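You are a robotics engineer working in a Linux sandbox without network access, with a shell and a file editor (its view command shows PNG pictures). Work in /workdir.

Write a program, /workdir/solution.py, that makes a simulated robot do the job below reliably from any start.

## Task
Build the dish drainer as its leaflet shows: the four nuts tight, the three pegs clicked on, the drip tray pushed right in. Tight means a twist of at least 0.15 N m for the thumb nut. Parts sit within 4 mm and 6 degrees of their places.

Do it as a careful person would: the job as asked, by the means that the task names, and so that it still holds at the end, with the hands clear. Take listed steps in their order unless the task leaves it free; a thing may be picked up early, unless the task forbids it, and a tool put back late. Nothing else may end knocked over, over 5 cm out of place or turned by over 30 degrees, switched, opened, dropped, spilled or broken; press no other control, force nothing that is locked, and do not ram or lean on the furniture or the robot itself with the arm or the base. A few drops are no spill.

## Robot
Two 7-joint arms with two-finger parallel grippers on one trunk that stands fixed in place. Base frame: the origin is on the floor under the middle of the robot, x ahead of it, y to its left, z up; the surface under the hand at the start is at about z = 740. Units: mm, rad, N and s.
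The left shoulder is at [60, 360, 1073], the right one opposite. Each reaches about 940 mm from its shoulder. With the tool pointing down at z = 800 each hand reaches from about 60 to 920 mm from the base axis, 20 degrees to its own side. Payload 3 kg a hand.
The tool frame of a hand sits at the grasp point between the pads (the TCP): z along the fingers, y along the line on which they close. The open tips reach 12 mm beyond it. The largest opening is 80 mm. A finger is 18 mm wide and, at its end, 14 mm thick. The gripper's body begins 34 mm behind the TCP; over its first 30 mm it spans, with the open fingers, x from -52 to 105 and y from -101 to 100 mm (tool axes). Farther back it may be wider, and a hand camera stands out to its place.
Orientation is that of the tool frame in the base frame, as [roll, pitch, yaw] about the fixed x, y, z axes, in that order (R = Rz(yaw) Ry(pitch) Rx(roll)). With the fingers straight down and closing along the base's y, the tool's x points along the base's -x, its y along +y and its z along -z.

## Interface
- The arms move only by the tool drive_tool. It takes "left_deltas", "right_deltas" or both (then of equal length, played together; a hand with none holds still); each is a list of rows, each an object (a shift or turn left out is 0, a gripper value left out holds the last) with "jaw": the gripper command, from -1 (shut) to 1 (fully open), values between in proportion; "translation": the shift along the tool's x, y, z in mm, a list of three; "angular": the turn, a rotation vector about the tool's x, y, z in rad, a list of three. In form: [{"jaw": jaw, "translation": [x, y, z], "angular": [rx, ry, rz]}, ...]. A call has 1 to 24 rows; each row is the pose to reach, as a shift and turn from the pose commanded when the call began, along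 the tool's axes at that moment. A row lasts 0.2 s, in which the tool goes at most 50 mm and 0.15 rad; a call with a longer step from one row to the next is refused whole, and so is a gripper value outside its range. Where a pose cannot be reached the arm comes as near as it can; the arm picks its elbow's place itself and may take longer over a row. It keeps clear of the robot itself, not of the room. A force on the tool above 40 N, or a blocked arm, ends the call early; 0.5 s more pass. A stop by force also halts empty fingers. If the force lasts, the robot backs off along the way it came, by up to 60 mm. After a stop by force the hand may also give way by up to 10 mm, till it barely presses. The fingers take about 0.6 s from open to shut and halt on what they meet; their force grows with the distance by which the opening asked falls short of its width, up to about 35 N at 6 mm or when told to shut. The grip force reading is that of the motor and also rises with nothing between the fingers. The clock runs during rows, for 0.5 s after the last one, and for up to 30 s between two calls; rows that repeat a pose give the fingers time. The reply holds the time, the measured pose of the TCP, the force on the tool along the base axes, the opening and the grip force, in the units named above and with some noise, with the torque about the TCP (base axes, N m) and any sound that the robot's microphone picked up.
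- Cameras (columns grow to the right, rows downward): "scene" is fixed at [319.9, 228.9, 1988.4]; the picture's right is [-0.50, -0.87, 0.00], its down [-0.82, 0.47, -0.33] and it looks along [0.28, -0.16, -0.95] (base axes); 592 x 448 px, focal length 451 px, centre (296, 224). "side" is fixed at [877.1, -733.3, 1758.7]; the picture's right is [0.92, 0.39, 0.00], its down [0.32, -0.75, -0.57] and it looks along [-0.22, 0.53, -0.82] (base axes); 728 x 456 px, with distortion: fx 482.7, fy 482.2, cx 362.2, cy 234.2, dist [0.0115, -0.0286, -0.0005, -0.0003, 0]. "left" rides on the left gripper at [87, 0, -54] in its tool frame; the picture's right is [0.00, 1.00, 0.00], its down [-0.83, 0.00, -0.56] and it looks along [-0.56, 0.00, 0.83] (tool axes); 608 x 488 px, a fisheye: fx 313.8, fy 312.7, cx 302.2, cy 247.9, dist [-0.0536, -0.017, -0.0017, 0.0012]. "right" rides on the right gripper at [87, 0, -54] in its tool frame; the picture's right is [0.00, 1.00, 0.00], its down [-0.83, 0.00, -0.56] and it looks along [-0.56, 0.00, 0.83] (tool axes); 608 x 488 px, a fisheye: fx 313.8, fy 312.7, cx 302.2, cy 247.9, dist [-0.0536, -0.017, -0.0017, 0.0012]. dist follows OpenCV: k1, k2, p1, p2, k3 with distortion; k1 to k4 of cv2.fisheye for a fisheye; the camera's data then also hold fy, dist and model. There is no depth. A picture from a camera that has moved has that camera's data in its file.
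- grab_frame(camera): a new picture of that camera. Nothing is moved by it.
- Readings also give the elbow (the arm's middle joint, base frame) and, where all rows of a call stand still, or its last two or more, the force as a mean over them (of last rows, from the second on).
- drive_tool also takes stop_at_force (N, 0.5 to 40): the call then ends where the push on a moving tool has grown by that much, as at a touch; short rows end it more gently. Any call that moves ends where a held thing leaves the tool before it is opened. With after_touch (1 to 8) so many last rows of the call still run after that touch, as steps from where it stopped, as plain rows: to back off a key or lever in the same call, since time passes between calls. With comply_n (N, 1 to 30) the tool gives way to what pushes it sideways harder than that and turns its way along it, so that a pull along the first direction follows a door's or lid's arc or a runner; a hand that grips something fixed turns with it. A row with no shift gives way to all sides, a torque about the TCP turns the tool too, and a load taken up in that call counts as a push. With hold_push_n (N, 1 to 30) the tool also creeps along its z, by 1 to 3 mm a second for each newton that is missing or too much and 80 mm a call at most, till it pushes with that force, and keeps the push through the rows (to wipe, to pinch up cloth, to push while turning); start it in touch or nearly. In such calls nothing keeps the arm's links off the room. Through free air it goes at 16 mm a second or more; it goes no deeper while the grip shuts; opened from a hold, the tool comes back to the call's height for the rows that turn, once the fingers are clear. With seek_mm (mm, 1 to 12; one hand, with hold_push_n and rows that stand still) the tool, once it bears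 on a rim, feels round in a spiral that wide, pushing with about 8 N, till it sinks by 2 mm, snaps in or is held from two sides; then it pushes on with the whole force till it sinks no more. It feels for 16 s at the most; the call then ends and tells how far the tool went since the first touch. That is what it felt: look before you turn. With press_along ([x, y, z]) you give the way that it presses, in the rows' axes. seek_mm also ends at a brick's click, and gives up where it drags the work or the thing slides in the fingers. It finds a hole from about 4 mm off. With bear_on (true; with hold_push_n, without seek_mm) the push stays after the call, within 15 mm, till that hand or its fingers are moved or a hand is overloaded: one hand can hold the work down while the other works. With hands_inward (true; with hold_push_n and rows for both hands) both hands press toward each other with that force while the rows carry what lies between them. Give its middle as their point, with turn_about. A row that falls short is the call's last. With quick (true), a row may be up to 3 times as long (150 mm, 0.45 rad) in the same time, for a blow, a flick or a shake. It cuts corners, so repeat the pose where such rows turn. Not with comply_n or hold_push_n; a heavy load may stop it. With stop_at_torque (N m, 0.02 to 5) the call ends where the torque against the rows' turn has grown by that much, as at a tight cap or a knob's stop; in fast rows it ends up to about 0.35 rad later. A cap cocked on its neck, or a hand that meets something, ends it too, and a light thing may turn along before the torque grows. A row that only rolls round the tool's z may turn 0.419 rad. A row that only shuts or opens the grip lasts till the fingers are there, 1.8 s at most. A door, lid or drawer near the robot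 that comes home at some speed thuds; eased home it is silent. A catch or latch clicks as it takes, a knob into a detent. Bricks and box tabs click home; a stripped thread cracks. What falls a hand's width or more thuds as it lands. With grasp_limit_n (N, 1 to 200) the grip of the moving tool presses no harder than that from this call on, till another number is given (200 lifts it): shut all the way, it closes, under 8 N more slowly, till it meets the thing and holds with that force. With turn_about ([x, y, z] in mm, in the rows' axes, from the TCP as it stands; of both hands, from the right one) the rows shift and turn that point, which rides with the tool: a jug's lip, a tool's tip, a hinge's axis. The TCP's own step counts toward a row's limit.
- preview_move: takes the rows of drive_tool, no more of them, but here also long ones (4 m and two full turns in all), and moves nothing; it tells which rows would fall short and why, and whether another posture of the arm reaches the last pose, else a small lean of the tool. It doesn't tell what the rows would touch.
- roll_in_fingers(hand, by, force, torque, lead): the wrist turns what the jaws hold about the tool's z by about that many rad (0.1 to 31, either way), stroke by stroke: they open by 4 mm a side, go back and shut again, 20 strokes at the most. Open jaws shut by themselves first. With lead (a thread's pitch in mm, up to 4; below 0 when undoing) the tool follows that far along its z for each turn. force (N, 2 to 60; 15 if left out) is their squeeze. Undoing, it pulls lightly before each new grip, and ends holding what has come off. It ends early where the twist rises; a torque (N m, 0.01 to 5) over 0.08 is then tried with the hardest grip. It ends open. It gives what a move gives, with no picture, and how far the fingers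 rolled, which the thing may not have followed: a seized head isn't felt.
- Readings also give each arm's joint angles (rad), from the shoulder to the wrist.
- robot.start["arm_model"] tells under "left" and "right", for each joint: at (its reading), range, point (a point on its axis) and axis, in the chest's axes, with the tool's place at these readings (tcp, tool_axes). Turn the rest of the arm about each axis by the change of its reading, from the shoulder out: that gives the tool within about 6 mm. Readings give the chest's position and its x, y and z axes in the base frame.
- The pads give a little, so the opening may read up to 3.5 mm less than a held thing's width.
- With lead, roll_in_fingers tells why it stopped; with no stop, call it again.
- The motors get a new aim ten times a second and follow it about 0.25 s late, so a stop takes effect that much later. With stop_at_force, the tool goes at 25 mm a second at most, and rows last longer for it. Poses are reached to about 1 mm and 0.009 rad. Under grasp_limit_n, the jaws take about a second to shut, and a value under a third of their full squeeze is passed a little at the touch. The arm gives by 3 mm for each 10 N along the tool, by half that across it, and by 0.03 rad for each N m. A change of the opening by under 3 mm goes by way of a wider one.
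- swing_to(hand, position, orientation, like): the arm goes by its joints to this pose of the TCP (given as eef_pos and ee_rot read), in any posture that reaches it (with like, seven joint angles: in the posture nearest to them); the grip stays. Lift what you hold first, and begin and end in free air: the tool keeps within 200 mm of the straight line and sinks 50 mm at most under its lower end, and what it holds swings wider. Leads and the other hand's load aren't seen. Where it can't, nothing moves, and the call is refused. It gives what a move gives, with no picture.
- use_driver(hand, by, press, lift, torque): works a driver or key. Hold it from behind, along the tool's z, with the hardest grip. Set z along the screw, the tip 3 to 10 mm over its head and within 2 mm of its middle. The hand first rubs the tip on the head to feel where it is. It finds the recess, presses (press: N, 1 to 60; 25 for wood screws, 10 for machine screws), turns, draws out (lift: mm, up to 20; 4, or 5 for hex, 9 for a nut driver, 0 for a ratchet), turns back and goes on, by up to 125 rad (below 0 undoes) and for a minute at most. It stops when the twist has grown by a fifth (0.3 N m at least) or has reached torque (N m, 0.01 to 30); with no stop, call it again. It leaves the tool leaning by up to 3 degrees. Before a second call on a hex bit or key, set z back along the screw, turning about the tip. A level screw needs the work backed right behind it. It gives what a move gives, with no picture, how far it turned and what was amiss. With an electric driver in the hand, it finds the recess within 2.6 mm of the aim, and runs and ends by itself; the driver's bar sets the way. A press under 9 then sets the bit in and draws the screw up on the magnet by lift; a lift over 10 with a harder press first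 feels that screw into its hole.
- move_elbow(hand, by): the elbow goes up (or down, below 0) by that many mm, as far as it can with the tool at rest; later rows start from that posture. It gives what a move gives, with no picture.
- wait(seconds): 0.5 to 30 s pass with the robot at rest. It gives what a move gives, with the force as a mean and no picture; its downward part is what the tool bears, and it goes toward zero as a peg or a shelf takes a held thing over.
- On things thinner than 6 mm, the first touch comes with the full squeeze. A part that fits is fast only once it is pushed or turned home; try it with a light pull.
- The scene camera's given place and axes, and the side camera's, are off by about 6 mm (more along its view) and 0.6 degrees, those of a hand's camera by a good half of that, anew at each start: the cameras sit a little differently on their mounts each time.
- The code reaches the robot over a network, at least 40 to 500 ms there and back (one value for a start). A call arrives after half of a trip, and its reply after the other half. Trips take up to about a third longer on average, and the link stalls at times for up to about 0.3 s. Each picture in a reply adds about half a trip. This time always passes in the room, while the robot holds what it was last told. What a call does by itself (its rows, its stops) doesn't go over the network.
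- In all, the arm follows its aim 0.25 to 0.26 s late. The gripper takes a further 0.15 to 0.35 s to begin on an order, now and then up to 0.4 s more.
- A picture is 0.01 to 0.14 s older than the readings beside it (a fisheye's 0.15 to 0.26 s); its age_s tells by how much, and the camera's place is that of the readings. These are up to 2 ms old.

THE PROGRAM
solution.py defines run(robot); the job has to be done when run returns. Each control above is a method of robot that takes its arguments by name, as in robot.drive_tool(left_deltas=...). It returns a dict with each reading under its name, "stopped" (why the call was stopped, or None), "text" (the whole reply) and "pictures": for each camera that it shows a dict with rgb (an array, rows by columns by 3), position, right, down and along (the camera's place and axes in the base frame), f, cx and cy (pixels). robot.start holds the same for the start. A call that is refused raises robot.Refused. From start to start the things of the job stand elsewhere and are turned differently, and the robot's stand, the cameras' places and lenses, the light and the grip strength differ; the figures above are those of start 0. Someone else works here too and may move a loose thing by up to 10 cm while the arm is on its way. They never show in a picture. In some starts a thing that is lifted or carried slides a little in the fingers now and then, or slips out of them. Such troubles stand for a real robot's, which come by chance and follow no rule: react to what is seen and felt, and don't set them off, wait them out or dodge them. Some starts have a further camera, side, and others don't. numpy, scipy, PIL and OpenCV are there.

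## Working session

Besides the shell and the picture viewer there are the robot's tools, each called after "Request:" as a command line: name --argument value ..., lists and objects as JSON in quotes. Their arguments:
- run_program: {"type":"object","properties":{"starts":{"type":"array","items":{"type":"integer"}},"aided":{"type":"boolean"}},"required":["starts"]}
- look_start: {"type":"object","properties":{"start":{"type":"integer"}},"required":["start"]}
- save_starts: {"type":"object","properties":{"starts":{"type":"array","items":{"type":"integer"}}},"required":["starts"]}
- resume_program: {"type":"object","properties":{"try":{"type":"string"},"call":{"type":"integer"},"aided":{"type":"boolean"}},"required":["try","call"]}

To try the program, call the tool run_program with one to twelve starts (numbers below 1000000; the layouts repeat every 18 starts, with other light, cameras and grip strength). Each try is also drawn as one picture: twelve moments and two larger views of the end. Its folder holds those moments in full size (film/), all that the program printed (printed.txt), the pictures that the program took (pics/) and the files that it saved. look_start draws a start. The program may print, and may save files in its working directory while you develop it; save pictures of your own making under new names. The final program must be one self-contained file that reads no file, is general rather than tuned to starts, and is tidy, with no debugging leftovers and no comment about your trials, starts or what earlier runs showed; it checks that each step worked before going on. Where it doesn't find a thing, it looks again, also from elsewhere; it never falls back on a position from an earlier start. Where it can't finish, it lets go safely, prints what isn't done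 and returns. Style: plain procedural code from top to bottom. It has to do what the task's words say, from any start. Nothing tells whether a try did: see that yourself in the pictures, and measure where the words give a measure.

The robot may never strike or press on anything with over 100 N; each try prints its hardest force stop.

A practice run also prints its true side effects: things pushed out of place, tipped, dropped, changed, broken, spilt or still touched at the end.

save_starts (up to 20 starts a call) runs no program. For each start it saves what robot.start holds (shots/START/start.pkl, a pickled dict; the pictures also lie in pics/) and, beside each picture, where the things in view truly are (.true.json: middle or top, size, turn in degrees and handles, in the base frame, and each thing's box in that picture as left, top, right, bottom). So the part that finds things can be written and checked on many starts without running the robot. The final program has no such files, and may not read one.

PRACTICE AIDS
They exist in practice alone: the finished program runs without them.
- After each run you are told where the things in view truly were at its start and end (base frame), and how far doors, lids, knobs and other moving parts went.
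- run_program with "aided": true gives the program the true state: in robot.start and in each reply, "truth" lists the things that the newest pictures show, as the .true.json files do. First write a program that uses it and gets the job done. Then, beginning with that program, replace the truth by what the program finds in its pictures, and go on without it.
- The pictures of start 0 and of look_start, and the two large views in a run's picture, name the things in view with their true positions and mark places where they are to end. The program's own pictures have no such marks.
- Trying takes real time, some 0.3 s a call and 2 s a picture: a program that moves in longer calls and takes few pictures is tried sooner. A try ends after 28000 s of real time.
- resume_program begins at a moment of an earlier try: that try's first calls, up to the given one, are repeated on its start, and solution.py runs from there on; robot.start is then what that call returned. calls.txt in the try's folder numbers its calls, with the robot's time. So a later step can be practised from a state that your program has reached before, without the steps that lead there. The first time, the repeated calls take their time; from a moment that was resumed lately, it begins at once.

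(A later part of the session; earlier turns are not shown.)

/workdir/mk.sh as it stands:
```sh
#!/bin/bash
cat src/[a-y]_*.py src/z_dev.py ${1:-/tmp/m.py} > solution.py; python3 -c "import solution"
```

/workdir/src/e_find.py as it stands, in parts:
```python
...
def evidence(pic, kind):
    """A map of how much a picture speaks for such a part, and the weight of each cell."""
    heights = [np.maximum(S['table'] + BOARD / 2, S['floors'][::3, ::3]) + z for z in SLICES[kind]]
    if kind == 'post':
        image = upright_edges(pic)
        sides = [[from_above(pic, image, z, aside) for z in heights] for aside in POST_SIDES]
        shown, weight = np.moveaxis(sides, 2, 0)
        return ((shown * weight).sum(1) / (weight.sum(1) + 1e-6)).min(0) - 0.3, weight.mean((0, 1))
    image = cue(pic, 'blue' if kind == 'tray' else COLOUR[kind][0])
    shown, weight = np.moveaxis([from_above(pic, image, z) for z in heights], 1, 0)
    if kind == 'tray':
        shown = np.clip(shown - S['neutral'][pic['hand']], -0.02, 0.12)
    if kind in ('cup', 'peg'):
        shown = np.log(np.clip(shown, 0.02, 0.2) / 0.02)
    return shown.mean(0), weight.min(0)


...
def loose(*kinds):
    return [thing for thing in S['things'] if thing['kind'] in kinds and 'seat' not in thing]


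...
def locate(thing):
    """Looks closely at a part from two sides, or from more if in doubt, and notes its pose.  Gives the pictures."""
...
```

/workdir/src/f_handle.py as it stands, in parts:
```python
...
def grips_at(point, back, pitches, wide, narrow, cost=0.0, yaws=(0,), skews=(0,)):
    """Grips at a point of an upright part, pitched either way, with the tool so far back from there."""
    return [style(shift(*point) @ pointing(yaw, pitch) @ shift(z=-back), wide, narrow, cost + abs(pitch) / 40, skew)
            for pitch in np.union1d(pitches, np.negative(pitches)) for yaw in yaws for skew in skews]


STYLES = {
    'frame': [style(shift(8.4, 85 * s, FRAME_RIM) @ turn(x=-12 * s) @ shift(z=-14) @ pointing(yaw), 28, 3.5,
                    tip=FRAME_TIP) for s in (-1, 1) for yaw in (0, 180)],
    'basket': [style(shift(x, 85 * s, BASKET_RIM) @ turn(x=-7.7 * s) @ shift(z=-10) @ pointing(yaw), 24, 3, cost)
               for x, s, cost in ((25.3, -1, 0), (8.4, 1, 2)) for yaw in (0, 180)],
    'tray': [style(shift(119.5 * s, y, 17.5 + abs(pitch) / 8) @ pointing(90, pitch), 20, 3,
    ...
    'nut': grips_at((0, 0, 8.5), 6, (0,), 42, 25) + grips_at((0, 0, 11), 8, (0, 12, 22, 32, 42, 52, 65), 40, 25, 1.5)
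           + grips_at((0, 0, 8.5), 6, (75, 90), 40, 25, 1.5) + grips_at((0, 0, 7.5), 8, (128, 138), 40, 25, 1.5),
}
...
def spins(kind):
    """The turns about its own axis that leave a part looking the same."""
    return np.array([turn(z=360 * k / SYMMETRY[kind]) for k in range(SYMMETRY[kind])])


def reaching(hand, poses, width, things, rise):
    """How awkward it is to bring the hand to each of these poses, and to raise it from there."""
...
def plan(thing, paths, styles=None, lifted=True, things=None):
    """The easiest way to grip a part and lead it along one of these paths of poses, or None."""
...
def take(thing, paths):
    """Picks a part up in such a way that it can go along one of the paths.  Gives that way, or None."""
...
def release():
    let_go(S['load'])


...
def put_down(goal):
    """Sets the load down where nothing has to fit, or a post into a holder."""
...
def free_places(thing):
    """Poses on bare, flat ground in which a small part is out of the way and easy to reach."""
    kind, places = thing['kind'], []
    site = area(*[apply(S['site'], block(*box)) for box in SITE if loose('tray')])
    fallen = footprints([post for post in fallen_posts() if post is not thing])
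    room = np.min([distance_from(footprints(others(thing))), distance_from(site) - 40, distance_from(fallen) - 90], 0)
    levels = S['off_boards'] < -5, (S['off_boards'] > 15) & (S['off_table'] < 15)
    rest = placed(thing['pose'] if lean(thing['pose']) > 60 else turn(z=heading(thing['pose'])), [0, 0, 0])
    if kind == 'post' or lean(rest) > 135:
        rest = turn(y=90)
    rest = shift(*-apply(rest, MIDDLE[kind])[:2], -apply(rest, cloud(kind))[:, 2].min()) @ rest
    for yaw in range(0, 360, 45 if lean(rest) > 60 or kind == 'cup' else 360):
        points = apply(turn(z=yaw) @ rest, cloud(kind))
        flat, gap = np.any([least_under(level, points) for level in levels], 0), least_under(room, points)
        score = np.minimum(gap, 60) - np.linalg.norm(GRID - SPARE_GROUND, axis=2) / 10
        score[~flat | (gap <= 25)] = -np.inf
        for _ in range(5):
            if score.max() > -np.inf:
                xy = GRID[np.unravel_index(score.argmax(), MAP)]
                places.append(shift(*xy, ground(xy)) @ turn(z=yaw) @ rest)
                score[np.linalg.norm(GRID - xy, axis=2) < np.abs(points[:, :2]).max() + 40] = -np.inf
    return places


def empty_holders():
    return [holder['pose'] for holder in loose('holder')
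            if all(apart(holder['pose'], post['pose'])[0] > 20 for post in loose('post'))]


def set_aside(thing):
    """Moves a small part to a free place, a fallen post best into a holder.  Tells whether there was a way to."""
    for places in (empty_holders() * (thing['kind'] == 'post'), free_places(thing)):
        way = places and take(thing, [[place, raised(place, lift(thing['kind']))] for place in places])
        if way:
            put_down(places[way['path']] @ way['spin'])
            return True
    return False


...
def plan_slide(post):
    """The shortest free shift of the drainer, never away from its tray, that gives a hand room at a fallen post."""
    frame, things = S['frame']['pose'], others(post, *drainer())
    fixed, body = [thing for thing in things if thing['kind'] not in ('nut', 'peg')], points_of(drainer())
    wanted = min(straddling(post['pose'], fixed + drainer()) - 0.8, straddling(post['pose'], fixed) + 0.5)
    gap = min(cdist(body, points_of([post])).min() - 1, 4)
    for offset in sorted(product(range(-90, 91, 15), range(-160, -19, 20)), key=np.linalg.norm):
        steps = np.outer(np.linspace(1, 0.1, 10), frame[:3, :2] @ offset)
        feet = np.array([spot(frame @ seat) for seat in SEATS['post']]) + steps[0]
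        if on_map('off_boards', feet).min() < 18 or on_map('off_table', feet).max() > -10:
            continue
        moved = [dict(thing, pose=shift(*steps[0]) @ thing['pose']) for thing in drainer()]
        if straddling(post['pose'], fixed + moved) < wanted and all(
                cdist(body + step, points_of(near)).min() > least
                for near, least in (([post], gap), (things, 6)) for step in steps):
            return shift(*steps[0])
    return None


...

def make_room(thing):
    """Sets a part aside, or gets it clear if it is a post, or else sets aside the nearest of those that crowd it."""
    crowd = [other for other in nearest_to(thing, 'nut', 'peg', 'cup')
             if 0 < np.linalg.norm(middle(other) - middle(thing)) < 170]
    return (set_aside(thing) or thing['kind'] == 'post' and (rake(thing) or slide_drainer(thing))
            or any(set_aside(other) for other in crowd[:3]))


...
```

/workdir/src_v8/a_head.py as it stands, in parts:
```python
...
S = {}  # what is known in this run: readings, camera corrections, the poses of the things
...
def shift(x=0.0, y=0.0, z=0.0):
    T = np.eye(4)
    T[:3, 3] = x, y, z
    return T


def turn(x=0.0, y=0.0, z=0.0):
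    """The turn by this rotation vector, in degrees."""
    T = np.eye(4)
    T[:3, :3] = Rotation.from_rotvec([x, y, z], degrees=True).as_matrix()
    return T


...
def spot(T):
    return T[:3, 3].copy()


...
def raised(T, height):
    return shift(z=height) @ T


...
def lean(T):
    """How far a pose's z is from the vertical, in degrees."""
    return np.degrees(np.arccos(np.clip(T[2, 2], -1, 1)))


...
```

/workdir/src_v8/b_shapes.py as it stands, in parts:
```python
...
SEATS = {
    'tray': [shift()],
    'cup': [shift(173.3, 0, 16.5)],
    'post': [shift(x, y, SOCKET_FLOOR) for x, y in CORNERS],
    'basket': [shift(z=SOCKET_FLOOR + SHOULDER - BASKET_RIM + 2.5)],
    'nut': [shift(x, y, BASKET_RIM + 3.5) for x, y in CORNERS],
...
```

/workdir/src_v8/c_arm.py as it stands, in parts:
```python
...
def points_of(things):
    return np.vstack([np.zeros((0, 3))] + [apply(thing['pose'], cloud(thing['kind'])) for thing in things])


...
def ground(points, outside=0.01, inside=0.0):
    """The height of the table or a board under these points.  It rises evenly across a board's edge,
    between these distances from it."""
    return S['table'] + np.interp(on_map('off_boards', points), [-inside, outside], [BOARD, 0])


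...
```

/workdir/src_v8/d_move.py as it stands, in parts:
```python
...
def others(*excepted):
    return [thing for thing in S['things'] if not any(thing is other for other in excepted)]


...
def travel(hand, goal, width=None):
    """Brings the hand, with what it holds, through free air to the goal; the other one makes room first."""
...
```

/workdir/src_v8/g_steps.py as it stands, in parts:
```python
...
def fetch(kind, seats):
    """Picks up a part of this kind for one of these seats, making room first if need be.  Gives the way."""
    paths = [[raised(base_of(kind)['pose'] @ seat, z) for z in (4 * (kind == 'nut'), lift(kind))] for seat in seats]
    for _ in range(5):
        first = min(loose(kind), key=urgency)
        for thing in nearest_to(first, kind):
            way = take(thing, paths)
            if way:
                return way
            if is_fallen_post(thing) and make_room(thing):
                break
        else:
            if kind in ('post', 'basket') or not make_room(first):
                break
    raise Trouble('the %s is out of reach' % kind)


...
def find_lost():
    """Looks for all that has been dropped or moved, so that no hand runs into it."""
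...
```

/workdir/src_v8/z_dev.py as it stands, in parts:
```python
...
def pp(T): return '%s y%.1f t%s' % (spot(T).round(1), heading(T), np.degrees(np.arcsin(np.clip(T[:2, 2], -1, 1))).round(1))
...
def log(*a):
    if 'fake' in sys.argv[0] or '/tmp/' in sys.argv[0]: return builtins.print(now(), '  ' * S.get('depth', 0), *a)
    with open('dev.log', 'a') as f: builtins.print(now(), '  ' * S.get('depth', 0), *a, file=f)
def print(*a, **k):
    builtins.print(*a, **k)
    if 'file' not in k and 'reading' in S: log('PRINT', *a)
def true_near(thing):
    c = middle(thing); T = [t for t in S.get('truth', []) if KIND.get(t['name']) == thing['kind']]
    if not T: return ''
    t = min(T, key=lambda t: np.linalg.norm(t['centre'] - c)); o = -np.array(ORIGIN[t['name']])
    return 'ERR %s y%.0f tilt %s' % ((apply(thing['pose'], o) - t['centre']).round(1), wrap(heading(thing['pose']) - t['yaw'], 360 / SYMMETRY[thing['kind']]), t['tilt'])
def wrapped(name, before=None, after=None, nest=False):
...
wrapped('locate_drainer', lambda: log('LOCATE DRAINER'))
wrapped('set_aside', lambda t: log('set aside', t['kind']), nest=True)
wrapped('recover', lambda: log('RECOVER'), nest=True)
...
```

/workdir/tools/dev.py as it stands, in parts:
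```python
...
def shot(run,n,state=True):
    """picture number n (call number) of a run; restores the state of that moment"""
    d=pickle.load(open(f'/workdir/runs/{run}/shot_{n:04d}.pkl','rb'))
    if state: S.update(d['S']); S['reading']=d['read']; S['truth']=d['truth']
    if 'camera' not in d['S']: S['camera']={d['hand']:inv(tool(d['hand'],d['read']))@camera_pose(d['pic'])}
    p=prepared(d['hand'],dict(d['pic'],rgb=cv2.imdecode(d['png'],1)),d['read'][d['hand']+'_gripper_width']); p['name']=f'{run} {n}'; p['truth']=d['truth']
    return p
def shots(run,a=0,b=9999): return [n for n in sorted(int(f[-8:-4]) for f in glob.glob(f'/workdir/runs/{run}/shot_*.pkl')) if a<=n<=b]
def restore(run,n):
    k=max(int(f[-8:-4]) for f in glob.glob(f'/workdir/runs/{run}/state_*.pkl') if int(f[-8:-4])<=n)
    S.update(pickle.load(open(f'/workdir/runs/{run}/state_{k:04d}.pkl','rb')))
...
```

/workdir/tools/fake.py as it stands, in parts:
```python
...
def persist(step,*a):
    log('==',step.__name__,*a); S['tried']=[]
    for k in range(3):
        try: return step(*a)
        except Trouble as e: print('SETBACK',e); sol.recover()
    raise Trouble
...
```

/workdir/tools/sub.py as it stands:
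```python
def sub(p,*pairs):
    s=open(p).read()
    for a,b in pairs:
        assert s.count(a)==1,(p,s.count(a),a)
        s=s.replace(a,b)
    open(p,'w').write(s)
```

```bash
cd /workdir; cat > tools/hook_stage.py <<'E'


def stage_post(case):
    F = S['frame']['pose']; c = shift(z=-83.5)
    goal = F @ [shift(20, 128, 8) @ turn(y=90) @ c, shift(232, 0, 16) @ turn(x=90) @ c, shift(30, 135, 5) @ turn(x=33), shift(60, 20, 78) @ turn(z=40) @ turn(y=90) @ c][case]
    post = min(loose('post'), key=urgency); S['tried'] = []
    locate(post)
    for h in (5, 25, 45, 70, 100, 130):
        goals = [raised(goal, h)] + [raised(goal @ shift(z=167) @ turn(x=180), h)] * (case != 2)
        if plan(post, [[g] for g in goals]): break
    way = take(post, [[g] for g in goals])
    if not way: return log('TEST no staging')
    travel(S['hand'], goals[way['path']] @ way['spin'] @ post['grip'])
    log('TEST DROP', case, h, pp(post['pose']))
    release()
    post.update(lost=True, pose=raised(post['pose'], S['table'] - points_of([post])[:, 2].min()))
def stage_nut():
    nut = max(loose('nut'), key=lambda t: t['pose'][0, 3])
    for rest, h in ((turn(y=90), 12.8), (turn(y=180), 18.8)):
        keep = nut['pose']; nut['pose'] = shift(*spot(keep)); spots = [spot(p) for p in free_places(nut)]; nut['pose'] = keep
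        places = [shift(*p + [0, 0, h]) @ turn(z=yaw) @ rest for p in spots for yaw in range(0, 360, 90)]
        way = take(nut, [[p, raised(p, 45)] for p in places])
        if not way: return log('TEST no nut staging')
        put_down(places[way['path']] @ way['spin'])
    nut.update(lost=True, pose=shift(*spot(nut['pose']) - [0, 0, 18.8])); log('TEST nut flipped')
    find_lost(); log('room', make_room(nut)); locate(nut)
    seats = [S['frame']['pose'] @ SEATS['basket'][0] @ s for s in SEATS['nut']]
    log('seat plans', [(plan(nut, [[s, raised(s, 45)]]) or {}).get('cost') for s in seats])
wrapped('rake', lambda t: log('rake?'), lambda r, t: log('raked', r, pp(t['pose'])), nest=True)
wrapped('slide_drainer', lambda t: log('slide?'), lambda r, t: log('slid', r, pp(S['frame']['pose'])), nest=True)
wrapped('find_again', None, lambda r, t: log('again', t['kind'], pp(t['pose']), true_near(t)))
def build():
    k = int(10 * abs(S['robot'].start['left_eef_pos'][0] + S['robot'].start['right_eef_pos'][1])) % 2
    try:
        persist(survey); persist(place_frame); persist(fit_tray); persist(fit_part, 'cup')
        persist(stage_post, 2 + k); persist(fit_part, 'post')
        persist(stage_post, k); persist(fit_part, 'post')
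        persist(fit_tray)
        persist(stage_nut); persist(park)
    except Exception:
        log(traceback.format_exc()); raise
E
./mk.sh tools/hook_stage.py; sed -n 1,30p tools/fake.py | cut -c1-160 | head -12; timeout 500 python3 tools/fake.py 2 2>&1 | tail -25 | cut -c1-170; rm -f calls.log state_*.pkl shot_*.pkl dev.log
```

```text
"""kinematic dry run of the planner"""
from dev import *
import solution as sol
class Fake:
    class Refused(Exception): pass
    def __init__(s):
        s.start=dict(START0); s.r={k:v for k,v in START0.items() if k!='pictures'}; s.T={h:tool(h,START0) for h in SIDE}; s.total=0; s.narrow=0
    def drive_tool(s,**k):
        h=L if 'left_deltas' in k else R; rows=k[h+'_deltas']; r=s.r=dict(s.r); assert 1<=len(rows)<=24
        pt,pa=np.zeros(3),np.zeros(3)
        for row in rows:
            t,a=np.array(row.get('translation',[0,0,0])),np.array(row.get('angular',[0,0,0]))
             ~^^^^^^^^^
  File "/workdir/solution.py", line 1130, in search
    for guess in guesses(pics, kind, region):
                 ~~~~~~~^^^^^^^^^^^^^^^^^^^^
  File "/workdir/solution.py", line 993, in guesses
    for guess in candidates(pics, kind, region):
                 ~~~~~~~~~~^^^^^^^^^^^^^^^^^^^^
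  File "/workdir/solution.py", line 921, in candidates
    score, yaw = likeness(pics, kind)
                 ~~~~~~~~^^^^^^^^^^^^
  File "/workdir/solution.py", line 900, in likeness
    total, weights = sum(np.array([shown * weight, weight]) for shown, weight in (evidence(pic, kind) for pic in pics))
                     ~~~^^^^^^^^^^^^^^^^^^^^^^^^^^^^^^^^^^^^^^^^^^^^^^^^^^^^^^^^^^^^^^^^^^^^^^^^^^^^^^^^^^^^^^^^^^^^^^^
  File "/workdir/solution.py", line 900, in <genexpr>
    total, weights = sum(np.array([shown * weight, weight]) for shown, weight in (evidence(pic, kind) for pic in pics))
                                                                                 ^^^^^^^^^^^^^^^^^^^^^^^^^^^^^^^^^^^^^
  File "/workdir/solution.py", line 900, in <genexpr>
    total, weights = sum(np.array([shown * weight, weight]) for shown, weight in (evidence(pic, kind) for pic in pics))
                                                                                  ~~~~~~~~^^^^^^^^^^^
  File "/workdir/solution.py", line 885, in evidence
    image = upright_edges(pic)
  File "/workdir/solution.py", line 873, in upright_edges
    out = np.dstack(np.indices(pic['free'].shape)[::-1]) - project(pic, eye(pic)[0] - [0, 0, 100])
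                               ~~~^^^^^^^^
TypeError: 'NoneType' object is not subscriptable
```

```bash
cd /workdir; (cat tools/hook_stage.py; printf "def find_again(t): t['lost'] = False\ndef stage_nut2(): pass\n") | sed "s/nut.update(lost=True, pose=shift(\*spot(nut\['pose'\]) - \[0, 0, 18.8\]))/nut.update(lost=True)/" > /tmp/hs.py; ./mk.sh /tmp/hs.py; timeout 550 python3 tools/fake.py 2 2>&1 | grep -v "regard\|drainer \[\|lowered" | tail -42 | cut -c1-150; rm -f calls.log state_*.pkl shot_*.pkl dev.log
```

```text
 497.9 #197    located post [768.5  33.  746. ] y180.0 t[90.  0.] 1.00 
 497.9 #197    located post [768.5  33.  746. ] y180.0 t[90.  0.] 1.00 
 503.4 #200    closed left post cost 14.4 pitch 110 w 12 path 4
SETBACK the post is out of reach
 518.5 #207  RECOVER
 522.1 #209  located post [768.5  33.  746. ] y180.0 t[90.  0.] 1.00 
 522.1 #209  set aside post
 522.1 #209    located post [768.5  33.  746. ] y180.0 t[90.  0.] 1.00 
 522.1 #209    located post [768.5  33.  746. ] y180.0 t[90.  0.] 1.00 
 545.5 #217    closed right post cost 14.8 pitch 110 w 12 path 4
 560.6 #224  located post [768.5  33.  746. ] y180.0 t[90.  0.] 1.00 
 560.6 #224  set aside post
 560.6 #224    located post [768.5  33.  746. ] y180.0 t[90.  0.] 1.00 
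 560.6 #224    located post [768.5  33.  746. ] y180.0 t[90.  0.] 1.00 
 566.1 #227    closed right post cost 16.6 pitch 110 w 12 path 4
 581.2 #234  located post [768.5  33.  746. ] y180.0 t[90.  0.] 1.00 
 581.2 #234  set aside post
 581.2 #234    located post [768.5  33.  746. ] y180.0 t[90.  0.] 1.00 
 581.2 #234    located post [768.5  33.  746. ] y180.0 t[90.  0.] 1.00 
 604.8 #242    closed left post cost 16.6 pitch 110 w 12 path 4
 619.9 #249  located post [768.5  33.  746. ] y180.0 t[90.  0.] 1.00 
 619.9 #249  set aside post
 619.9 #249    located post [768.5  33.  746. ] y180.0 t[90.  0.] 1.00 
 619.9 #249    located post [768.5  33.  746. ] y180.0 t[90.  0.] 1.00 
 625.4 #252    closed left post cost 18.4 pitch 110 w 12 path 4
 640.5 #259  located post [768.5  33.  746. ] y180.0 t[90.  0.] 1.00 
 640.5 #259  set aside post
 640.5 #259    located post [768.5  33.  746. ] y180.0 t[90.  0.] 1.00 
 640.5 #259    located post [768.5  33.  746. ] y180.0 t[90.  0.] 1.00 
 664.1 #267    closed right post cost 18.8 pitch 110 w 12 path 4
SETBACK the post is out of reach
 679.2 #274  RECOVER
 682.8 #276  Traceback (most recent call last):
  File "/workdir/solution.py", line 2326, in build
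    persist(stage_post, 2 + k); persist(fit_part, 'post')
                                ~~~~~~~^^^^^^^^^^^^^^^^^^
  File "/workdir/tools/fake.py", line 55, in persist
    raise Trouble
solution.Trouble

FAILED 2
###### cpu 51.364624977111816 sim 682.7999999999998
```

```bash
cd /workdir; cat >> /tmp/hs.py <<'E'
wrapped('free_places', None, lambda r, t: log('places', len(r), [(int(p[0,3]), int(p[1,3]), int(np.degrees(np.arctan2(p[1,2], p[0,2])))) for p in r]))
E
./mk.sh /tmp/hs.py; timeout 550 python3 tools/fake.py 2 2>&1 | grep -v "regard\|drainer \[\|lowered" | grep -A14 -m1 "stage_post" | cut -c1-700; rm -f calls.log state_*.pkl shot_*.pkl dev.log
```

```text
 218.3 #81  == stage_post 3
 218.3 #81  located post [ 839. -295.  748.] y-90.0 t[0. 0.] 1.00 
 218.3 #81  located post [ 839. -295.  748.] y-90.0 t[0. 0.] 1.00 
 227.7 #85  closed right post cost 2.9 pitch 40 w 12 path 1
 238.0 #88  TEST DROP 3 5 [ 743.7 -166.   823. ] y130.0 t[-40.  50.]
 241.8 #90  == fit_part post
 241.8 #90  located post [ 743.7 -166.   746. ] y130.0 t[-40.  50.] 1.00 
 241.8 #90  set aside post
 241.8 #90    places 40 [(756, -462, 0), (573, -291, 0), (819, -210, 0), (561, -486, 0), (519, 207, 0), (828, -212, 45), (831, -107, 45), (681, -389, 45), (831, -2, 45), (522, 195, 45), (762, -455, 89), (501, -218, 89), (834, -215, 89), (501, -92, 89), (834, -89, 89), (836, -485, 135), (947, -212, 135), (947, -107, 135), (947, -2, 135), (779, -398, 135), (920, -462, 180), (737, -291, 180), (983, -210, 180), (722, -486, 180), (983, -84, 180), (944, -96, -135), (947, 8, -135), (794, -276, -135), (947, 113, -135), (638, 311, -135), (762, -294, -90), (501, -54, -90), (834, -51, -90), (498, 176, -90), (834, 74, -90), (720, -369, -45), (831, -96, -45), (831, 8, -45), (831, 113, -45), (663, -282, -
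 241.8 #90    located post [ 743.7 -166.   746. ] y130.0 t[-40.  50.] 1.00 
 241.8 #90    located post [ 743.7 -166.   746. ] y130.0 t[-40.  50.] 1.00 
 241.8 #90  rake?
 241.8 #90  raked False [ 743.7 -166.   746. ] y130.0 t[-40.  50.]
 241.8 #90  slide?
 241.8 #90    LOCATE DRAINER
```

```bash
cd /workdir; python3 - <<'E'
import sys; sys.path.insert(0,'tools')
from sub import sub
sub('src/f_handle.py',
('''def set_aside(thing):
    """Moves a small part to a free place, a fallen post best into a holder.  Tells whether there was a way to."""
    for places in (empty_holders() * (thing['kind'] == 'post'), free_places(thing)):
''','''def set_aside(thing, paths=()):
    """Moves a small part to a free place (a fallen post best into a holder) from which it can go along one of
    these paths, if any are given.  Tells whether there was a way to."""
    for places in (empty_holders() * (thing['kind'] == 'post'), free_places(thing)):
        places = [T for T in places if not paths or plan(dict(thing, pose=T), paths, things=others(thing))]
'''),
('''def make_room(thing):''','''def make_room(thing, paths=()):'''),
('''    return (set_aside(thing) or''','''    return (set_aside(thing, paths) or'''),
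('''    gap = min(cdist(body, points_of([post])).min() - 1, 4)
''','''    gap = np.clip(cdist(body, points_of([post])).min() - 1, 1, 4)
'''))
sub('src/g_steps.py',
('''make_room(thing):''','''make_room(thing, paths):'''),
('''not make_room(first):''','''not make_room(first, paths):'''))
E
sed -i 's/persist(stage_post, 2 + k); persist(fit_part, .post.)/pass/' /tmp/hs.py; sed -i '$d' /tmp/hs.py; ./mk.sh /tmp/hs.py; for s in 2 5; do (mkdir -p /tmp/f$s; cd /tmp/f$s; timeout 550 python3 /workdir/tools/fake.py $s 2>&1 | grep -v "regard\|drainer \[\|lowered\|located" | grep -A60 -m1 "stage_post" | cut -c1-150 > out.txt ) & done; wait; cat /tmp/f2/out.txt /tmp/f5/out.txt
```

```text
mkdir: cannot create directory ‘/tmp/f5’: File exists
bash: cd: /tmp/f5: Not a directory
cat: /tmp/f5/out.txt: Not a directory
```

```bash
cd /workdir; cat out.txt | head -5; rm -f out.txt calls.log state_*.pkl shot_*.pkl dev.log; cat > tools/fk.sh <<'E'
#!/bin/bash
# dry runs in parallel; output in /tmp/fk_N.txt
cd /workdir
for s in "$@"; do timeout 560 python3 tools/fake.py $s > /tmp/fk_$s.txt 2>&1 & done; wait
rm -f calls.log state_*.pkl shot_*.pkl dev.log
E
chmod +x tools/fk.sh; tools/fk.sh 2 5; for s in 2 5; do grep -v "regard\|drainer \[\|lowered\|located" /tmp/fk_$s.txt | grep -A50 -m1 "stage_post" | cut -c1-150; done
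```

```text
(no output)
```

```bash
cd /workdir; tail -8 /tmp/fk_2.txt | cut -c1-200; tail -12 /tmp/hs.py | cut -c1-160
```

```text
                    ~~~~~~~~~^^^^^^^^^^^^^
  File "/workdir/solution.py", line 1729, in make_room
    return (set_aside(thing, paths) or thing['kind'] == 'post' and (rake(thing) or slide_drainer(thing))
            ~~~~~~~~~^^^^^^^^^^^^^^
  File "/workdir/solution.py", line 2228, in g
    if before: before(*a, **k)
               ~~~~~~^^^^^^^^^
TypeError: <lambda>() takes 1 positional argument but 2 were given
def build():
    k = int(10 * abs(S['robot'].start['left_eef_pos'][0] + S['robot'].start['right_eef_pos'][1])) % 2
    try:
        persist(survey); persist(place_frame); persist(fit_tray); persist(fit_part, 'cup')
        pass
        persist(stage_post, k); persist(fit_part, 'post')
        persist(fit_tray)
        persist(stage_nut); persist(park)
    except Exception:
        log(traceback.format_exc()); raise
def find_again(t): t['lost'] = False
def stage_nut2(): pass
```

```bash
cd /workdir; sed -i "s/wrapped('set_aside', lambda t:/wrapped('set_aside', lambda t, *a:/" src/z_dev.py; ./mk.sh /tmp/hs.py; tools/fk.sh 2 5; for s in 2 5; do grep -v "regard\|drainer \[\|lowered\|located" /tmp/fk_$s.txt | grep -A40 -m1 "stage_post" | cut -c1-150; done
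```

```text
 218.3 #81  == stage_post 1
 227.9 #85  closed right post cost 7.0 pitch 55 w 12 path 0
 240.1 #89  TEST DROP 1 70 [ 753.5 -274.   826. ] y180.0 t[-90.   0.]
 243.9 #91  == fit_part post
 243.9 #91  set aside post
 243.9 #91  rake?
 243.9 #91  raked False [ 753.5 -274.   746. ] y180.0 t[-90.   0.]
 243.9 #91  slide?
 243.9 #91    LOCATE DRAINER
 243.9 #91  slid False [670. -42. 740.] y-90.0 t[0. 0.]
 243.9 #91  set aside peg
 254.1 #95    closed right peg cost 0.0 pitch 0 w 12 path 0
 270.6 #102  set aside post
 270.6 #102  rake?
 270.6 #102  raked False [ 753.5 -274.   746. ] y180.0 t[-90.   0.]
 270.6 #102  slide?
 270.6 #102    LOCATE DRAINER
 270.6 #102  slid False [670. -42. 740.] y-90.0 t[0. 0.]
 270.6 #102  set aside nut
 278.3 #105    closed right nut cost 1.0 pitch 0 w 25 path 0
 295.0 #112  set aside post
 295.0 #112  rake?
 295.0 #112  raked False [ 753.5 -274.   746. ] y180.0 t[-90.   0.]
 295.0 #112  slide?
 295.0 #112    LOCATE DRAINER
 295.0 #112  slid False [670. -42. 740.] y-90.0 t[0. 0.]
 295.0 #112  set aside nut
 303.1 #115    closed right nut cost 1.7 pitch 0 w 25 path 1
 325.2 #124  set aside post
 325.2 #124  rake?
 325.2 #124  raked False [ 753.5 -274.   746. ] y180.0 t[-90.   0.]
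 325.2 #124  slide?
 325.2 #124    LOCATE DRAINER
 325.2 #124  slid False [670. -42. 740.] y-90.0 t[0. 0.]
 325.2 #124  set aside peg
 338.7 #129    closed right peg cost 0.0 pitch 0 w 12 path 2
 358.3 #137  set aside post
 358.3 #137  rake?
 358.3 #137  raked False [ 753.5 -274.   746. ] y180.0 t[-90.   0.]
 358.3 #137  slide?
 358.3 #137    LOCATE DRAINER
 204.0 #74  == stage_post 1
 214.6 #78  closed right post cost 13.5 pitch 90 w 12 path 0
 224.7 #81  TEST DROP 1 70 [ 653.5 -274.   826. ] y0.0 t[-90.  -0.]
 228.5 #83  == fit_part post
 228.5 #83  set aside post
 228.5 #83  rake?
 228.5 #83  raked False [ 653.5 -274.   746. ] y0.0 t[-90.  -0.]
 228.5 #83  slide?
 228.5 #83    LOCATE DRAINER
 228.5 #83  slid False [570. -42. 740.] y-90.0 t[0. 0.]
 228.5 #83  set aside peg
 235.8 #86    closed right peg cost 0.4 pitch 15 w 12 path 3
 252.1 #93  set aside post
 252.1 #93  rake?
 252.1 #93  raked False [ 653.5 -274.   746. ] y0.0 t[-90.  -0.]
 252.1 #93  slide?
 252.1 #93    LOCATE DRAINER
 252.1 #93  slid False [570. -42. 740.] y-90.0 t[0. 0.]
 252.1 #93  set aside nut
 263.3 #97    closed right nut cost 1.0 pitch 0 w 25 path 0
 278.2 #104  set aside post
 278.2 #104  rake?
 278.2 #104  raked False [ 653.5 -274.   746. ] y0.0 t[-90.  -0.]
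 278.2 #104  slide?
 278.2 #104    LOCATE DRAINER
 278.2 #104  slid False [570. -42. 740.] y-90.0 t[0. 0.]
 278.2 #104  set aside peg
 289.4 #108    closed right peg cost 0.7 pitch 0 w 12 path 0
 308.4 #116  set aside post
 308.4 #116  rake?
 308.4 #116  raked False [ 653.5 -274.   746. ] y0.0 t[-90.  -0.]
 308.4 #116  slide?
 308.4 #116    LOCATE DRAINER
 308.4 #116  slid False [570. -42. 740.] y-90.0 t[0. 0.]
 318.4 #120  closed right post cost 0.1 pitch 0 w 12 path 2
 339.4 #128  on seat post [0. 0. 0.] y0.0 t[0. 0.] 
 339.4 #128  == fit_tray
 339.4 #128  on seat tray [0. 1. 0.] y0.0 t[0. 0.] 
 339.4 #128  == stage_nut
 339.4 #128  TEST no nut staging
 339.4 #128  == park
```

```bash
cd /workdir; python3 - <<'E'
import sys; sys.path.insert(0,'tools')
from sub import sub
for f in ('tools/hook_stage.py','/tmp/hs.py'):
    sub(f,("S['table'] - points_of([post])[:, 2].min()","ground(points_of([post])).max() - points_of([post])[:, 2].min()"),
    ("nut = max(loose('nut'), key=lambda t: t['pose'][0, 3])","nut = min(loose('nut'), key=lambda t: (plan(t, [[t['pose']]], STYLES['nut'][3:4] + STYLES['nut'][11:12]) or {'cost': 99})['cost'])"),
    ("log('TEST no nut staging')","log('TEST no nut staging', len(places))"))
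E
./mk.sh /tmp/hs.py; tools/fk.sh 2 5; for s in 2 5; do grep -v "regard\|drainer \[\|lowered\|located" /tmp/fk_$s.txt | grep -A32 -m1 "stage_post" | cut -c1-150; done
```

```text
 218.3 #81  == stage_post 1
 227.9 #85  closed right post cost 7.0 pitch 55 w 12 path 0
 240.1 #89  TEST DROP 1 70 [ 753.5 -274.   826. ] y180.0 t[-90.   0.]
 243.9 #91  == fit_part post
 243.9 #91  set aside post
 243.9 #91  rake?
 243.9 #91  raked False [ 753.5 -274.   754. ] y180.0 t[-90.   0.]
 243.9 #91  slide?
 243.9 #91    LOCATE DRAINER
 253.3 #95    closed right frame cost 1.1 pitch 12 w 3.5 path 0
 260.8 #98    LOCATE DRAINER
 260.8 #98  slid True [650. -12. 740.] y-90.0 t[0. 0.]
 260.8 #98  set aside post
 270.4 #102    closed right post cost 7.5 pitch 90 w 12 path 11
 294.6 #112  closed right post cost 8.7 pitch 90 w 12 path 2
 316.8 #120  on seat post [0. 0. 0.] y0.0 t[0. 0.] 
 316.8 #120  == fit_tray
 316.8 #120  on seat tray [0. 1. 0.] y0.0 t[0. 0.] 
 316.8 #120  == stage_nut
 316.8 #120  TEST no nut staging 20
 316.8 #120  == park
Not done: 3 x post, 1 x basket, 4 x nut, 3 x peg.
 326.7 #123  PRINT Not done: 3 x post, 1 x basket, 4 x nut, 3 x peg.
###### cpu 75.96921682357788 sim 326.7000000000001
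 204.0 #74  == stage_post 1
 214.6 #78  closed right post cost 13.5 pitch 90 w 12 path 0
 224.7 #81  TEST DROP 1 70 [ 653.5 -274.   826. ] y0.0 t[-90.  -0.]
 228.5 #83  == fit_part post
 228.5 #83  set aside post
 228.5 #83  rake?
 228.5 #83  raked False [ 653.5 -274.   754. ] y0.0 t[-90.  -0.]
 228.5 #83  slide?
 228.5 #83    LOCATE DRAINER
 237.9 #87    closed right frame cost 0.3 pitch 12 w 3.5 path 0
 249.7 #91    LOCATE DRAINER
 249.7 #91  slid True [470. -12. 740.] y-90.0 t[0. 0.]
 259.5 #95  closed right post cost 6.1 pitch 90 w 12 path 0
 281.1 #103  on seat post [0. 0. 0.] y0.0 t[0. 0.] 
 281.1 #103  == fit_tray
 281.1 #103  on seat tray [0. 1. 0.] y0.0 t[0. 0.] 
 281.1 #103  == stage_nut
 281.1 #103  TEST no nut staging 20
 281.1 #103  == park
Not done: 3 x post, 1 x basket, 4 x nut, 3 x peg.
 288.7 #105  PRINT Not done: 3 x post, 1 x basket, 4 x nut, 3 x peg.
###### cpu 50.4911949634552 sim 288.70000000000005
```

```bash
cd /workdir; cat > /tmp/nut4.py <<'E'
import sys; sys.path.insert(0,'/workdir/tools')
from cases import *
run,n='034_start2005',893
restore(run,n); p=shot(run,shots(run,0,n)[-1]); S['tried']=[]
for name,T in (('lying',shift(540,-330,748+12.8)@turn(z=90)@turn(y=90)),('up',shift(540,-330,748)),('down',shift(540,-330,748+18.8)@turn(y=180))):
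    print(name,[(int(round(180-lean(w['grip'])))*int(np.sign(w['grip'][0,2]+1e-9)),round(float(reaching(R,T@spins('nut')@w['grip'],w['wide'],[],45).min()),1)) for w in STYLES['nut']])
E
python3 /tmp/nut4.py
```

```text
lying [(0, inf), (-65, inf), (-52, inf), (-42, inf), (-32, inf), (-22, inf), (-12, inf), (0, inf), (12, inf), (22, inf), (32, inf), (42, 1.4), (52, 0.0), (65, 0.0), (-90, 0.0), (-75, 1.7), (75, 0.0), (90, 0.0), (-138, 4.4), (-128, 3.1), (128, inf), (138, inf)]
up [(0, 0.3), (-65, inf), (-52, inf), (-42, 0.6), (-32, 0.2), (-22, 0.0), (-12, 0.0), (0, 0.0), (12, 0.0), (22, 0.0), (32, 2.0), (42, inf), (52, inf), (65, inf), (-90, inf), (-75, inf), (75, inf), (90, inf), (-138, inf), (-128, inf), (128, inf), (138, inf)]
down [(0, inf), (-65, inf), (-52, inf), (-42, inf), (-32, inf), (-22, inf), (-12, inf), (0, inf), (12, inf), (22, inf), (32, inf), (42, inf), (52, inf), (65, inf), (-90, inf), (-75, inf), (75, inf), (90, inf), (-138, inf), (-128, inf), (128, inf), (138, 0.5)]
```

```bash
cd /workdir; python3 - <<'E'
import sys; sys.path.insert(0,'tools')
from sub import sub
sub('src/f_handle.py',("(128, 138)","(133, 138)"),
('''    if kind == 'post' or lean(rest) > 135:
        rest = turn(y=90)
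''','''    if kind == 'post':
        rest = turn(y=90)
    elif lean(rest) > 135:  # what is upside down is tipped till it settles on its side
        rest = turn(y=105)
'''))
for f in ('tools/hook_stage.py','/tmp/hs.py'):
    sub(f,("((turn(y=90), 12.8), (turn(y=180), 18.8))","((turn(y=72), 12.2), (turn(y=165), 20.8))"),
    ("        put_down(places[way['path']] @ way['spin'])\n","        put_down(places[way['path']] @ way['spin']); nut['pose'] = raised(places[way['path']] @ turn(y=18 if h < 15 else 15), 0.6 if h < 15 else -2)\n"))
E
./mk.sh /tmp/hs.py; sed -i "s/748+12.8)@turn(z=90)@turn(y=90)/748+16.3)@turn(z=90)@turn(y=105)/" /tmp/nut4.py; python3 /tmp/nut4.py | cut -c1-8,200-; tools/fk.sh 2 5; for s in 2 5; do grep -v "regard\|drainer \[\|lowered" /tmp/fk_$s.txt | grep -A32 -m1 "stage_nut" | cut -c1-150; done
```

```text
lying [( (90, 0.0), (-138, 2.8), (-133, 2.7), (133, 2.8), (138, 4.1)]
up [(0, 0, inf), (-138, inf), (-133, inf), (133, inf), (138, inf)]
down [(0(90, inf), (-138, inf), (-133, inf), (133, 1.4), (138, 0.5)]
 316.8 #120  == stage_nut
 316.8 #120  located nut [ 528. -447.  748.] y0.0 t[0. 0.] 1.00 
 330.5 #125  closed right nut cost 5.3 pitch 22 w 25 path 14
   PLAY right [ 490.4 -204.   756.7] y-180.0 t[50.  0.] [-0.34] [[ 1.62  1.36 -0.94  2.66 -0.06 -0.92 -1.68]]
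 353.0 #134  located nut [ 507.  -204.   752.8] y180.0 t[-90.   0.] 1.00 
 353.0 #134  TEST no nut staging 20
 353.0 #134  == park
Not done: 3 x post, 1 x basket, 4 x nut, 3 x peg.
 363.1 #137  PRINT Not done: 3 x post, 1 x basket, 4 x nut, 3 x peg.
###### cpu 91.36524510383606 sim 363.1000000000002
 281.1 #103  == stage_nut
 281.1 #103  located nut [ 304. -345.  748.] y0.0 t[0. 0.] 1.00 
 292.1 #107  closed right nut cost 6.3 pitch 42 w 25 path 16
 312.5 #115  located nut [ 639.  -171.   752.8] y0.0 t[90.  0.] 1.00 
 312.5 #115  TEST no nut staging 20
 312.5 #115  == park
Not done: 3 x post, 1 x basket, 4 x nut, 3 x peg.
 322.2 #118  PRINT Not done: 3 x post, 1 x basket, 4 x nut, 3 x peg.
###### cpu 66.94752192497253 sim 322.2000000000001
```

```bash
cd /workdir; python3 - <<'E'
import re
new='''def stage_nut():
    nut = min(loose('nut'), key=lambda t: (plan(t, [[t['pose']]], STYLES['nut'][3:4] + STYLES['nut'][11:12]) or {'cost': 99})['cost'])
    spots = [spot(p) for p in free_places(nut)]; old = STYLES['nut']; STYLES['nut'] = old + grips_at((0, 0, 7.5), 8, (112, 122), 40, 25)
    stages = [[shift(*p + [0, 0, h]) @ turn(z=yaw) @ turn(y=a) for p in spots for yaw in range(0, 360, 90)] for a, h in ((72, 12.2), (155, 21.3))]
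    for places, a, h in zip(stages, (18, 25), (0.6, -2.5)):
        way = take(nut, [[p, raised(p, 45)] for p in places])
        if not way: STYLES['nut'] = old; return log('TEST no nut staging', len(places))
        put_down(places[way['path']] @ way['spin']); nut['pose'] = raised(places[way['path']] @ turn(y=a), h)
    STYLES['nut'] = old
    nut.update(lost=True); log('TEST nut flipped'); S['tried'] = []
    seats = [S['frame']['pose'] @ SEATS['basket'][0] @ s for s in SEATS['nut']]
    find_lost(); log('room', make_room(nut, [[seats[1], raised(seats[1], 45)]])); locate(nut)
    log('seat plans', [(plan(nut, [[s, raised(s, 45)]]) or {}).get('cost') for s in seats])
'''
for f in ('tools/hook_stage.py','/tmp/hs.py'):
    s=open(f).read(); a=s.index('def stage_nut():'); b=s.index("wrapped('rake'"); open(f,'w').write(s[:a]+new+s[b:])
E
./mk.sh /tmp/hs.py; tools/fk.sh 2 5; for s in 2 5; do grep -v "regard\|drainer \[\|lowered" /tmp/fk_$s.txt | grep -A32 -m1 "stage_nut" | cut -c1-150; done
```

```text
 316.8 #120  == stage_nut
 316.8 #120  located nut [ 528. -447.  748.] y0.0 t[0. 0.] 1.00 
 330.5 #125  closed right nut cost 5.3 pitch 22 w 25 path 14
   PLAY right [ 490.4 -204.   756.7] y-180.0 t[50.  0.] [-0.34] [[ 1.62  1.36 -0.94  2.66 -0.06 -0.92 -1.68]]
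 353.0 #134  located nut [ 507.  -204.   752.8] y180.0 t[-90.   0.] 1.00 
 353.0 #134  TEST no nut staging 20
 353.0 #134  == park
Not done: 3 x post, 1 x basket, 4 x nut, 3 x peg.
 363.1 #137  PRINT Not done: 3 x post, 1 x basket, 4 x nut, 3 x peg.
###### cpu 75.41843771934509 sim 363.1000000000002
 281.1 #103  == stage_nut
 281.1 #103  located nut [ 304. -345.  748.] y0.0 t[0. 0.] 1.00 
 292.1 #107  closed right nut cost 6.3 pitch 42 w 25 path 16
 312.5 #115  located nut [ 639.  -171.   752.8] y0.0 t[90.  0.] 1.00 
 312.5 #115  TEST no nut staging 20
 312.5 #115  == park
Not done: 3 x post, 1 x basket, 4 x nut, 3 x peg.
 322.2 #118  PRINT Not done: 3 x post, 1 x basket, 4 x nut, 3 x peg.
###### cpu 59.40560841560364 sim 322.2000000000001
```

```bash
cd /workdir; python3 - <<'E'
new='''def stage_nut():
    nut = min(loose('nut'), key=lambda t: (plan(t, [[t['pose']]], STYLES['nut'][3:4]) or {'cost': 99})['cost'])
    spots = [spot(p) for p in free_places(nut)]
    for h in (25, 40, 55, 70, 85, 100):
        places = [shift(*p + [0, 0, h]) @ turn(z=yaw) @ turn(y=145) for p in spots for yaw in range(0, 360, 45)]
        if plan(nut, [[p] for p in places]): break
    way = take(nut, [[p] for p in places])
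    if not way: return log('TEST no nut staging', len(places))
    travel(S['hand'], places[way['path']] @ way['spin'] @ nut['grip']); log('TEST nut drop', h); release()
    nut.update(lost=True, pose=shift(*spot(places[way['path']]) + [0, 0, 18.8 - h]) @ turn(y=180)); S['tried'] = []
    seats = [S['frame']['pose'] @ SEATS['basket'][0] @ s for s in SEATS['nut']]
    find_lost(); locate(nut)
    if lean(nut['pose']) > 135: log('room', make_room(nut, [[s, raised(s, 45)] for s in seats[1::2]])); locate(nut)
    log('seat plans', [(plan(nut, [[s, raised(s, 45)]]) or {}).get('cost') for s in seats])
'''
for f in ('tools/hook_stage.py','/tmp/hs.py'):
    s=open(f).read(); a=s.index('def stage_nut():'); b=s.index("wrapped('rake'"); open(f,'w').write(s[:a]+new+s[b:])
E
./mk.sh /tmp/hs.py; tools/fk.sh 2 5; for s in 2 5; do grep -v "regard\|drainer \[\|lowered" /tmp/fk_$s.txt | grep -A32 -m1 "stage_nut" | cut -c1-150; done
```

```text
 316.8 #120  == stage_nut
 316.8 #120  located nut [ 528. -447.  748.] y0.0 t[0. 0.] 1.00 
 316.8 #120  TEST no nut staging 40
 316.8 #120  == park
Not done: 3 x post, 1 x basket, 4 x nut, 3 x peg.
 326.7 #123  PRINT Not done: 3 x post, 1 x basket, 4 x nut, 3 x peg.
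###### cpu 116.88614678382874 sim 326.7000000000001
 281.1 #103  == stage_nut
 281.1 #103  located nut [ 304. -345.  748.] y0.0 t[0. 0.] 1.00 
 281.1 #103  TEST no nut staging 40
 281.1 #103  == park
Not done: 3 x post, 1 x basket, 4 x nut, 3 x peg.
 288.7 #105  PRINT Not done: 3 x post, 1 x basket, 4 x nut, 3 x peg.
###### cpu 85.13744449615479 sim 288.70000000000005
```

```bash
cd /workdir; python3 - <<'E'
new='''def stage_nut():
    nut = min(loose('nut'), key=lambda t: (plan(t, [[t['pose']]], STYLES['nut'][3:4] + STYLES['nut'][11:12]) or {'cost': 99})['cost'])
    spots = [spot(p) for p in free_places(nut)]; old = STYLES['nut']; extra = grips_at((0, 0, 7.5), 8, (112, 122, 133), 40, 25)
    stages = [[shift(*p + [0, 0, h]) @ turn(z=yaw) @ turn(y=a) for p in spots for yaw in range(0, 360, 60)] for a, h in ((72, 12.2), (155, 21.3))]
    stages[0] = [T for T in stages[0] if plan(dict(nut, pose=raised(T @ turn(y=18), 0.6)), [[p, raised(p, 45)] for p in stages[1]], extra, things=others(nut))]
    for places, a, h in zip(stages, (18, 25), (0.6, -2.5)):
        STYLES['nut'] = extra if h < 0 else old
        way = places and take(nut, [[p, raised(p, 45)] for p in places]); STYLES['nut'] = old
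        if not way: return log('TEST no nut staging', len(places))
        put_down(places[way['path']] @ way['spin']); nut['pose'] = raised(places[way['path']] @ turn(y=a), h)
    nut.update(lost=True); log('TEST nut flipped'); S['tried'] = []
    seats = [S['frame']['pose'] @ SEATS['basket'][0] @ s for s in SEATS['nut']]
    find_lost(); locate(nut); log('room', make_room(nut, [[s, raised(s, 45)] for s in seats[1::2]])); locate(nut)
    log('seat plans', [(plan(nut, [[s, raised(s, 45)]]) or {}).get('cost') for s in seats])
'''
for f in ('tools/hook_stage.py','/tmp/hs.py'):
    s=open(f).read(); a=s.index('def stage_nut():'); b=s.index("wrapped('rake'"); open(f,'w').write(s[:a]+new+s[b:])
E
./mk.sh /tmp/hs.py; tools/fk.sh 2 5; for s in 2 5; do grep -v "regard\|drainer \[\|lowered" /tmp/fk_$s.txt | grep -A32 -m1 "stage_nut" | cut -c1-150; done
```

```text
 316.8 #120  == stage_nut
 316.8 #120  located nut [ 528. -447.  748.] y0.0 t[0. 0.] 1.00 
 330.5 #125  closed right nut cost 3.8 pitch 22 w 25 path 2
 349.7 #133  located nut [ 525.  -453.   760.8] y120.0 t[-30.  60.] 1.00 
 360.3 #137  closed right nut cost 8.7 pitch 112 w 25 path 2
 378.3 #145  TEST nut flipped
 378.3 #145  located nut [ 525.  -453.   766.8] y-63.4 t[-0.  0.] 1.00 
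 378.3 #145  set aside nut
 378.3 #145    located nut [ 525.  -453.   766.8] y-63.4 t[-0.  0.] 1.00 
 383.8 #148    closed right nut cost 8.1 pitch 133 w 25 path 13
 402.8 #156  room True
 402.8 #156  located nut [ 534.  -449.9  764.4] y-75.0 t[ -0. -75.] 1.00 
 402.8 #156  seat plans [np.float64(8.054631355133598), np.float64(6.955851211734069), np.float64(7.1140740171193295), np.float64(7.0731347750764595)]
 402.8 #156  == park
Not done: 3 x post, 1 x basket, 4 x nut, 3 x peg.
 414.1 #159  PRINT Not done: 3 x post, 1 x basket, 4 x nut, 3 x peg.
###### cpu 169.98680663108826 sim 414.1000000000002
 281.1 #103  == stage_nut
 281.1 #103  located nut [ 304. -345.  748.] y0.0 t[0. 0.] 1.00 
 281.1 #103  TEST no nut staging 4
 281.1 #103  == park
Not done: 3 x post, 1 x basket, 4 x nut, 3 x peg.
 288.7 #105  PRINT Not done: 3 x post, 1 x basket, 4 x nut, 3 x peg.
###### cpu 75.09237289428711 sim 288.70000000000005
```

```bash
cd /workdir; ./mk.sh tools/hook_stage.py; rm -rf src_v8; cp -r src src_v8
```

```text
(no output)
```

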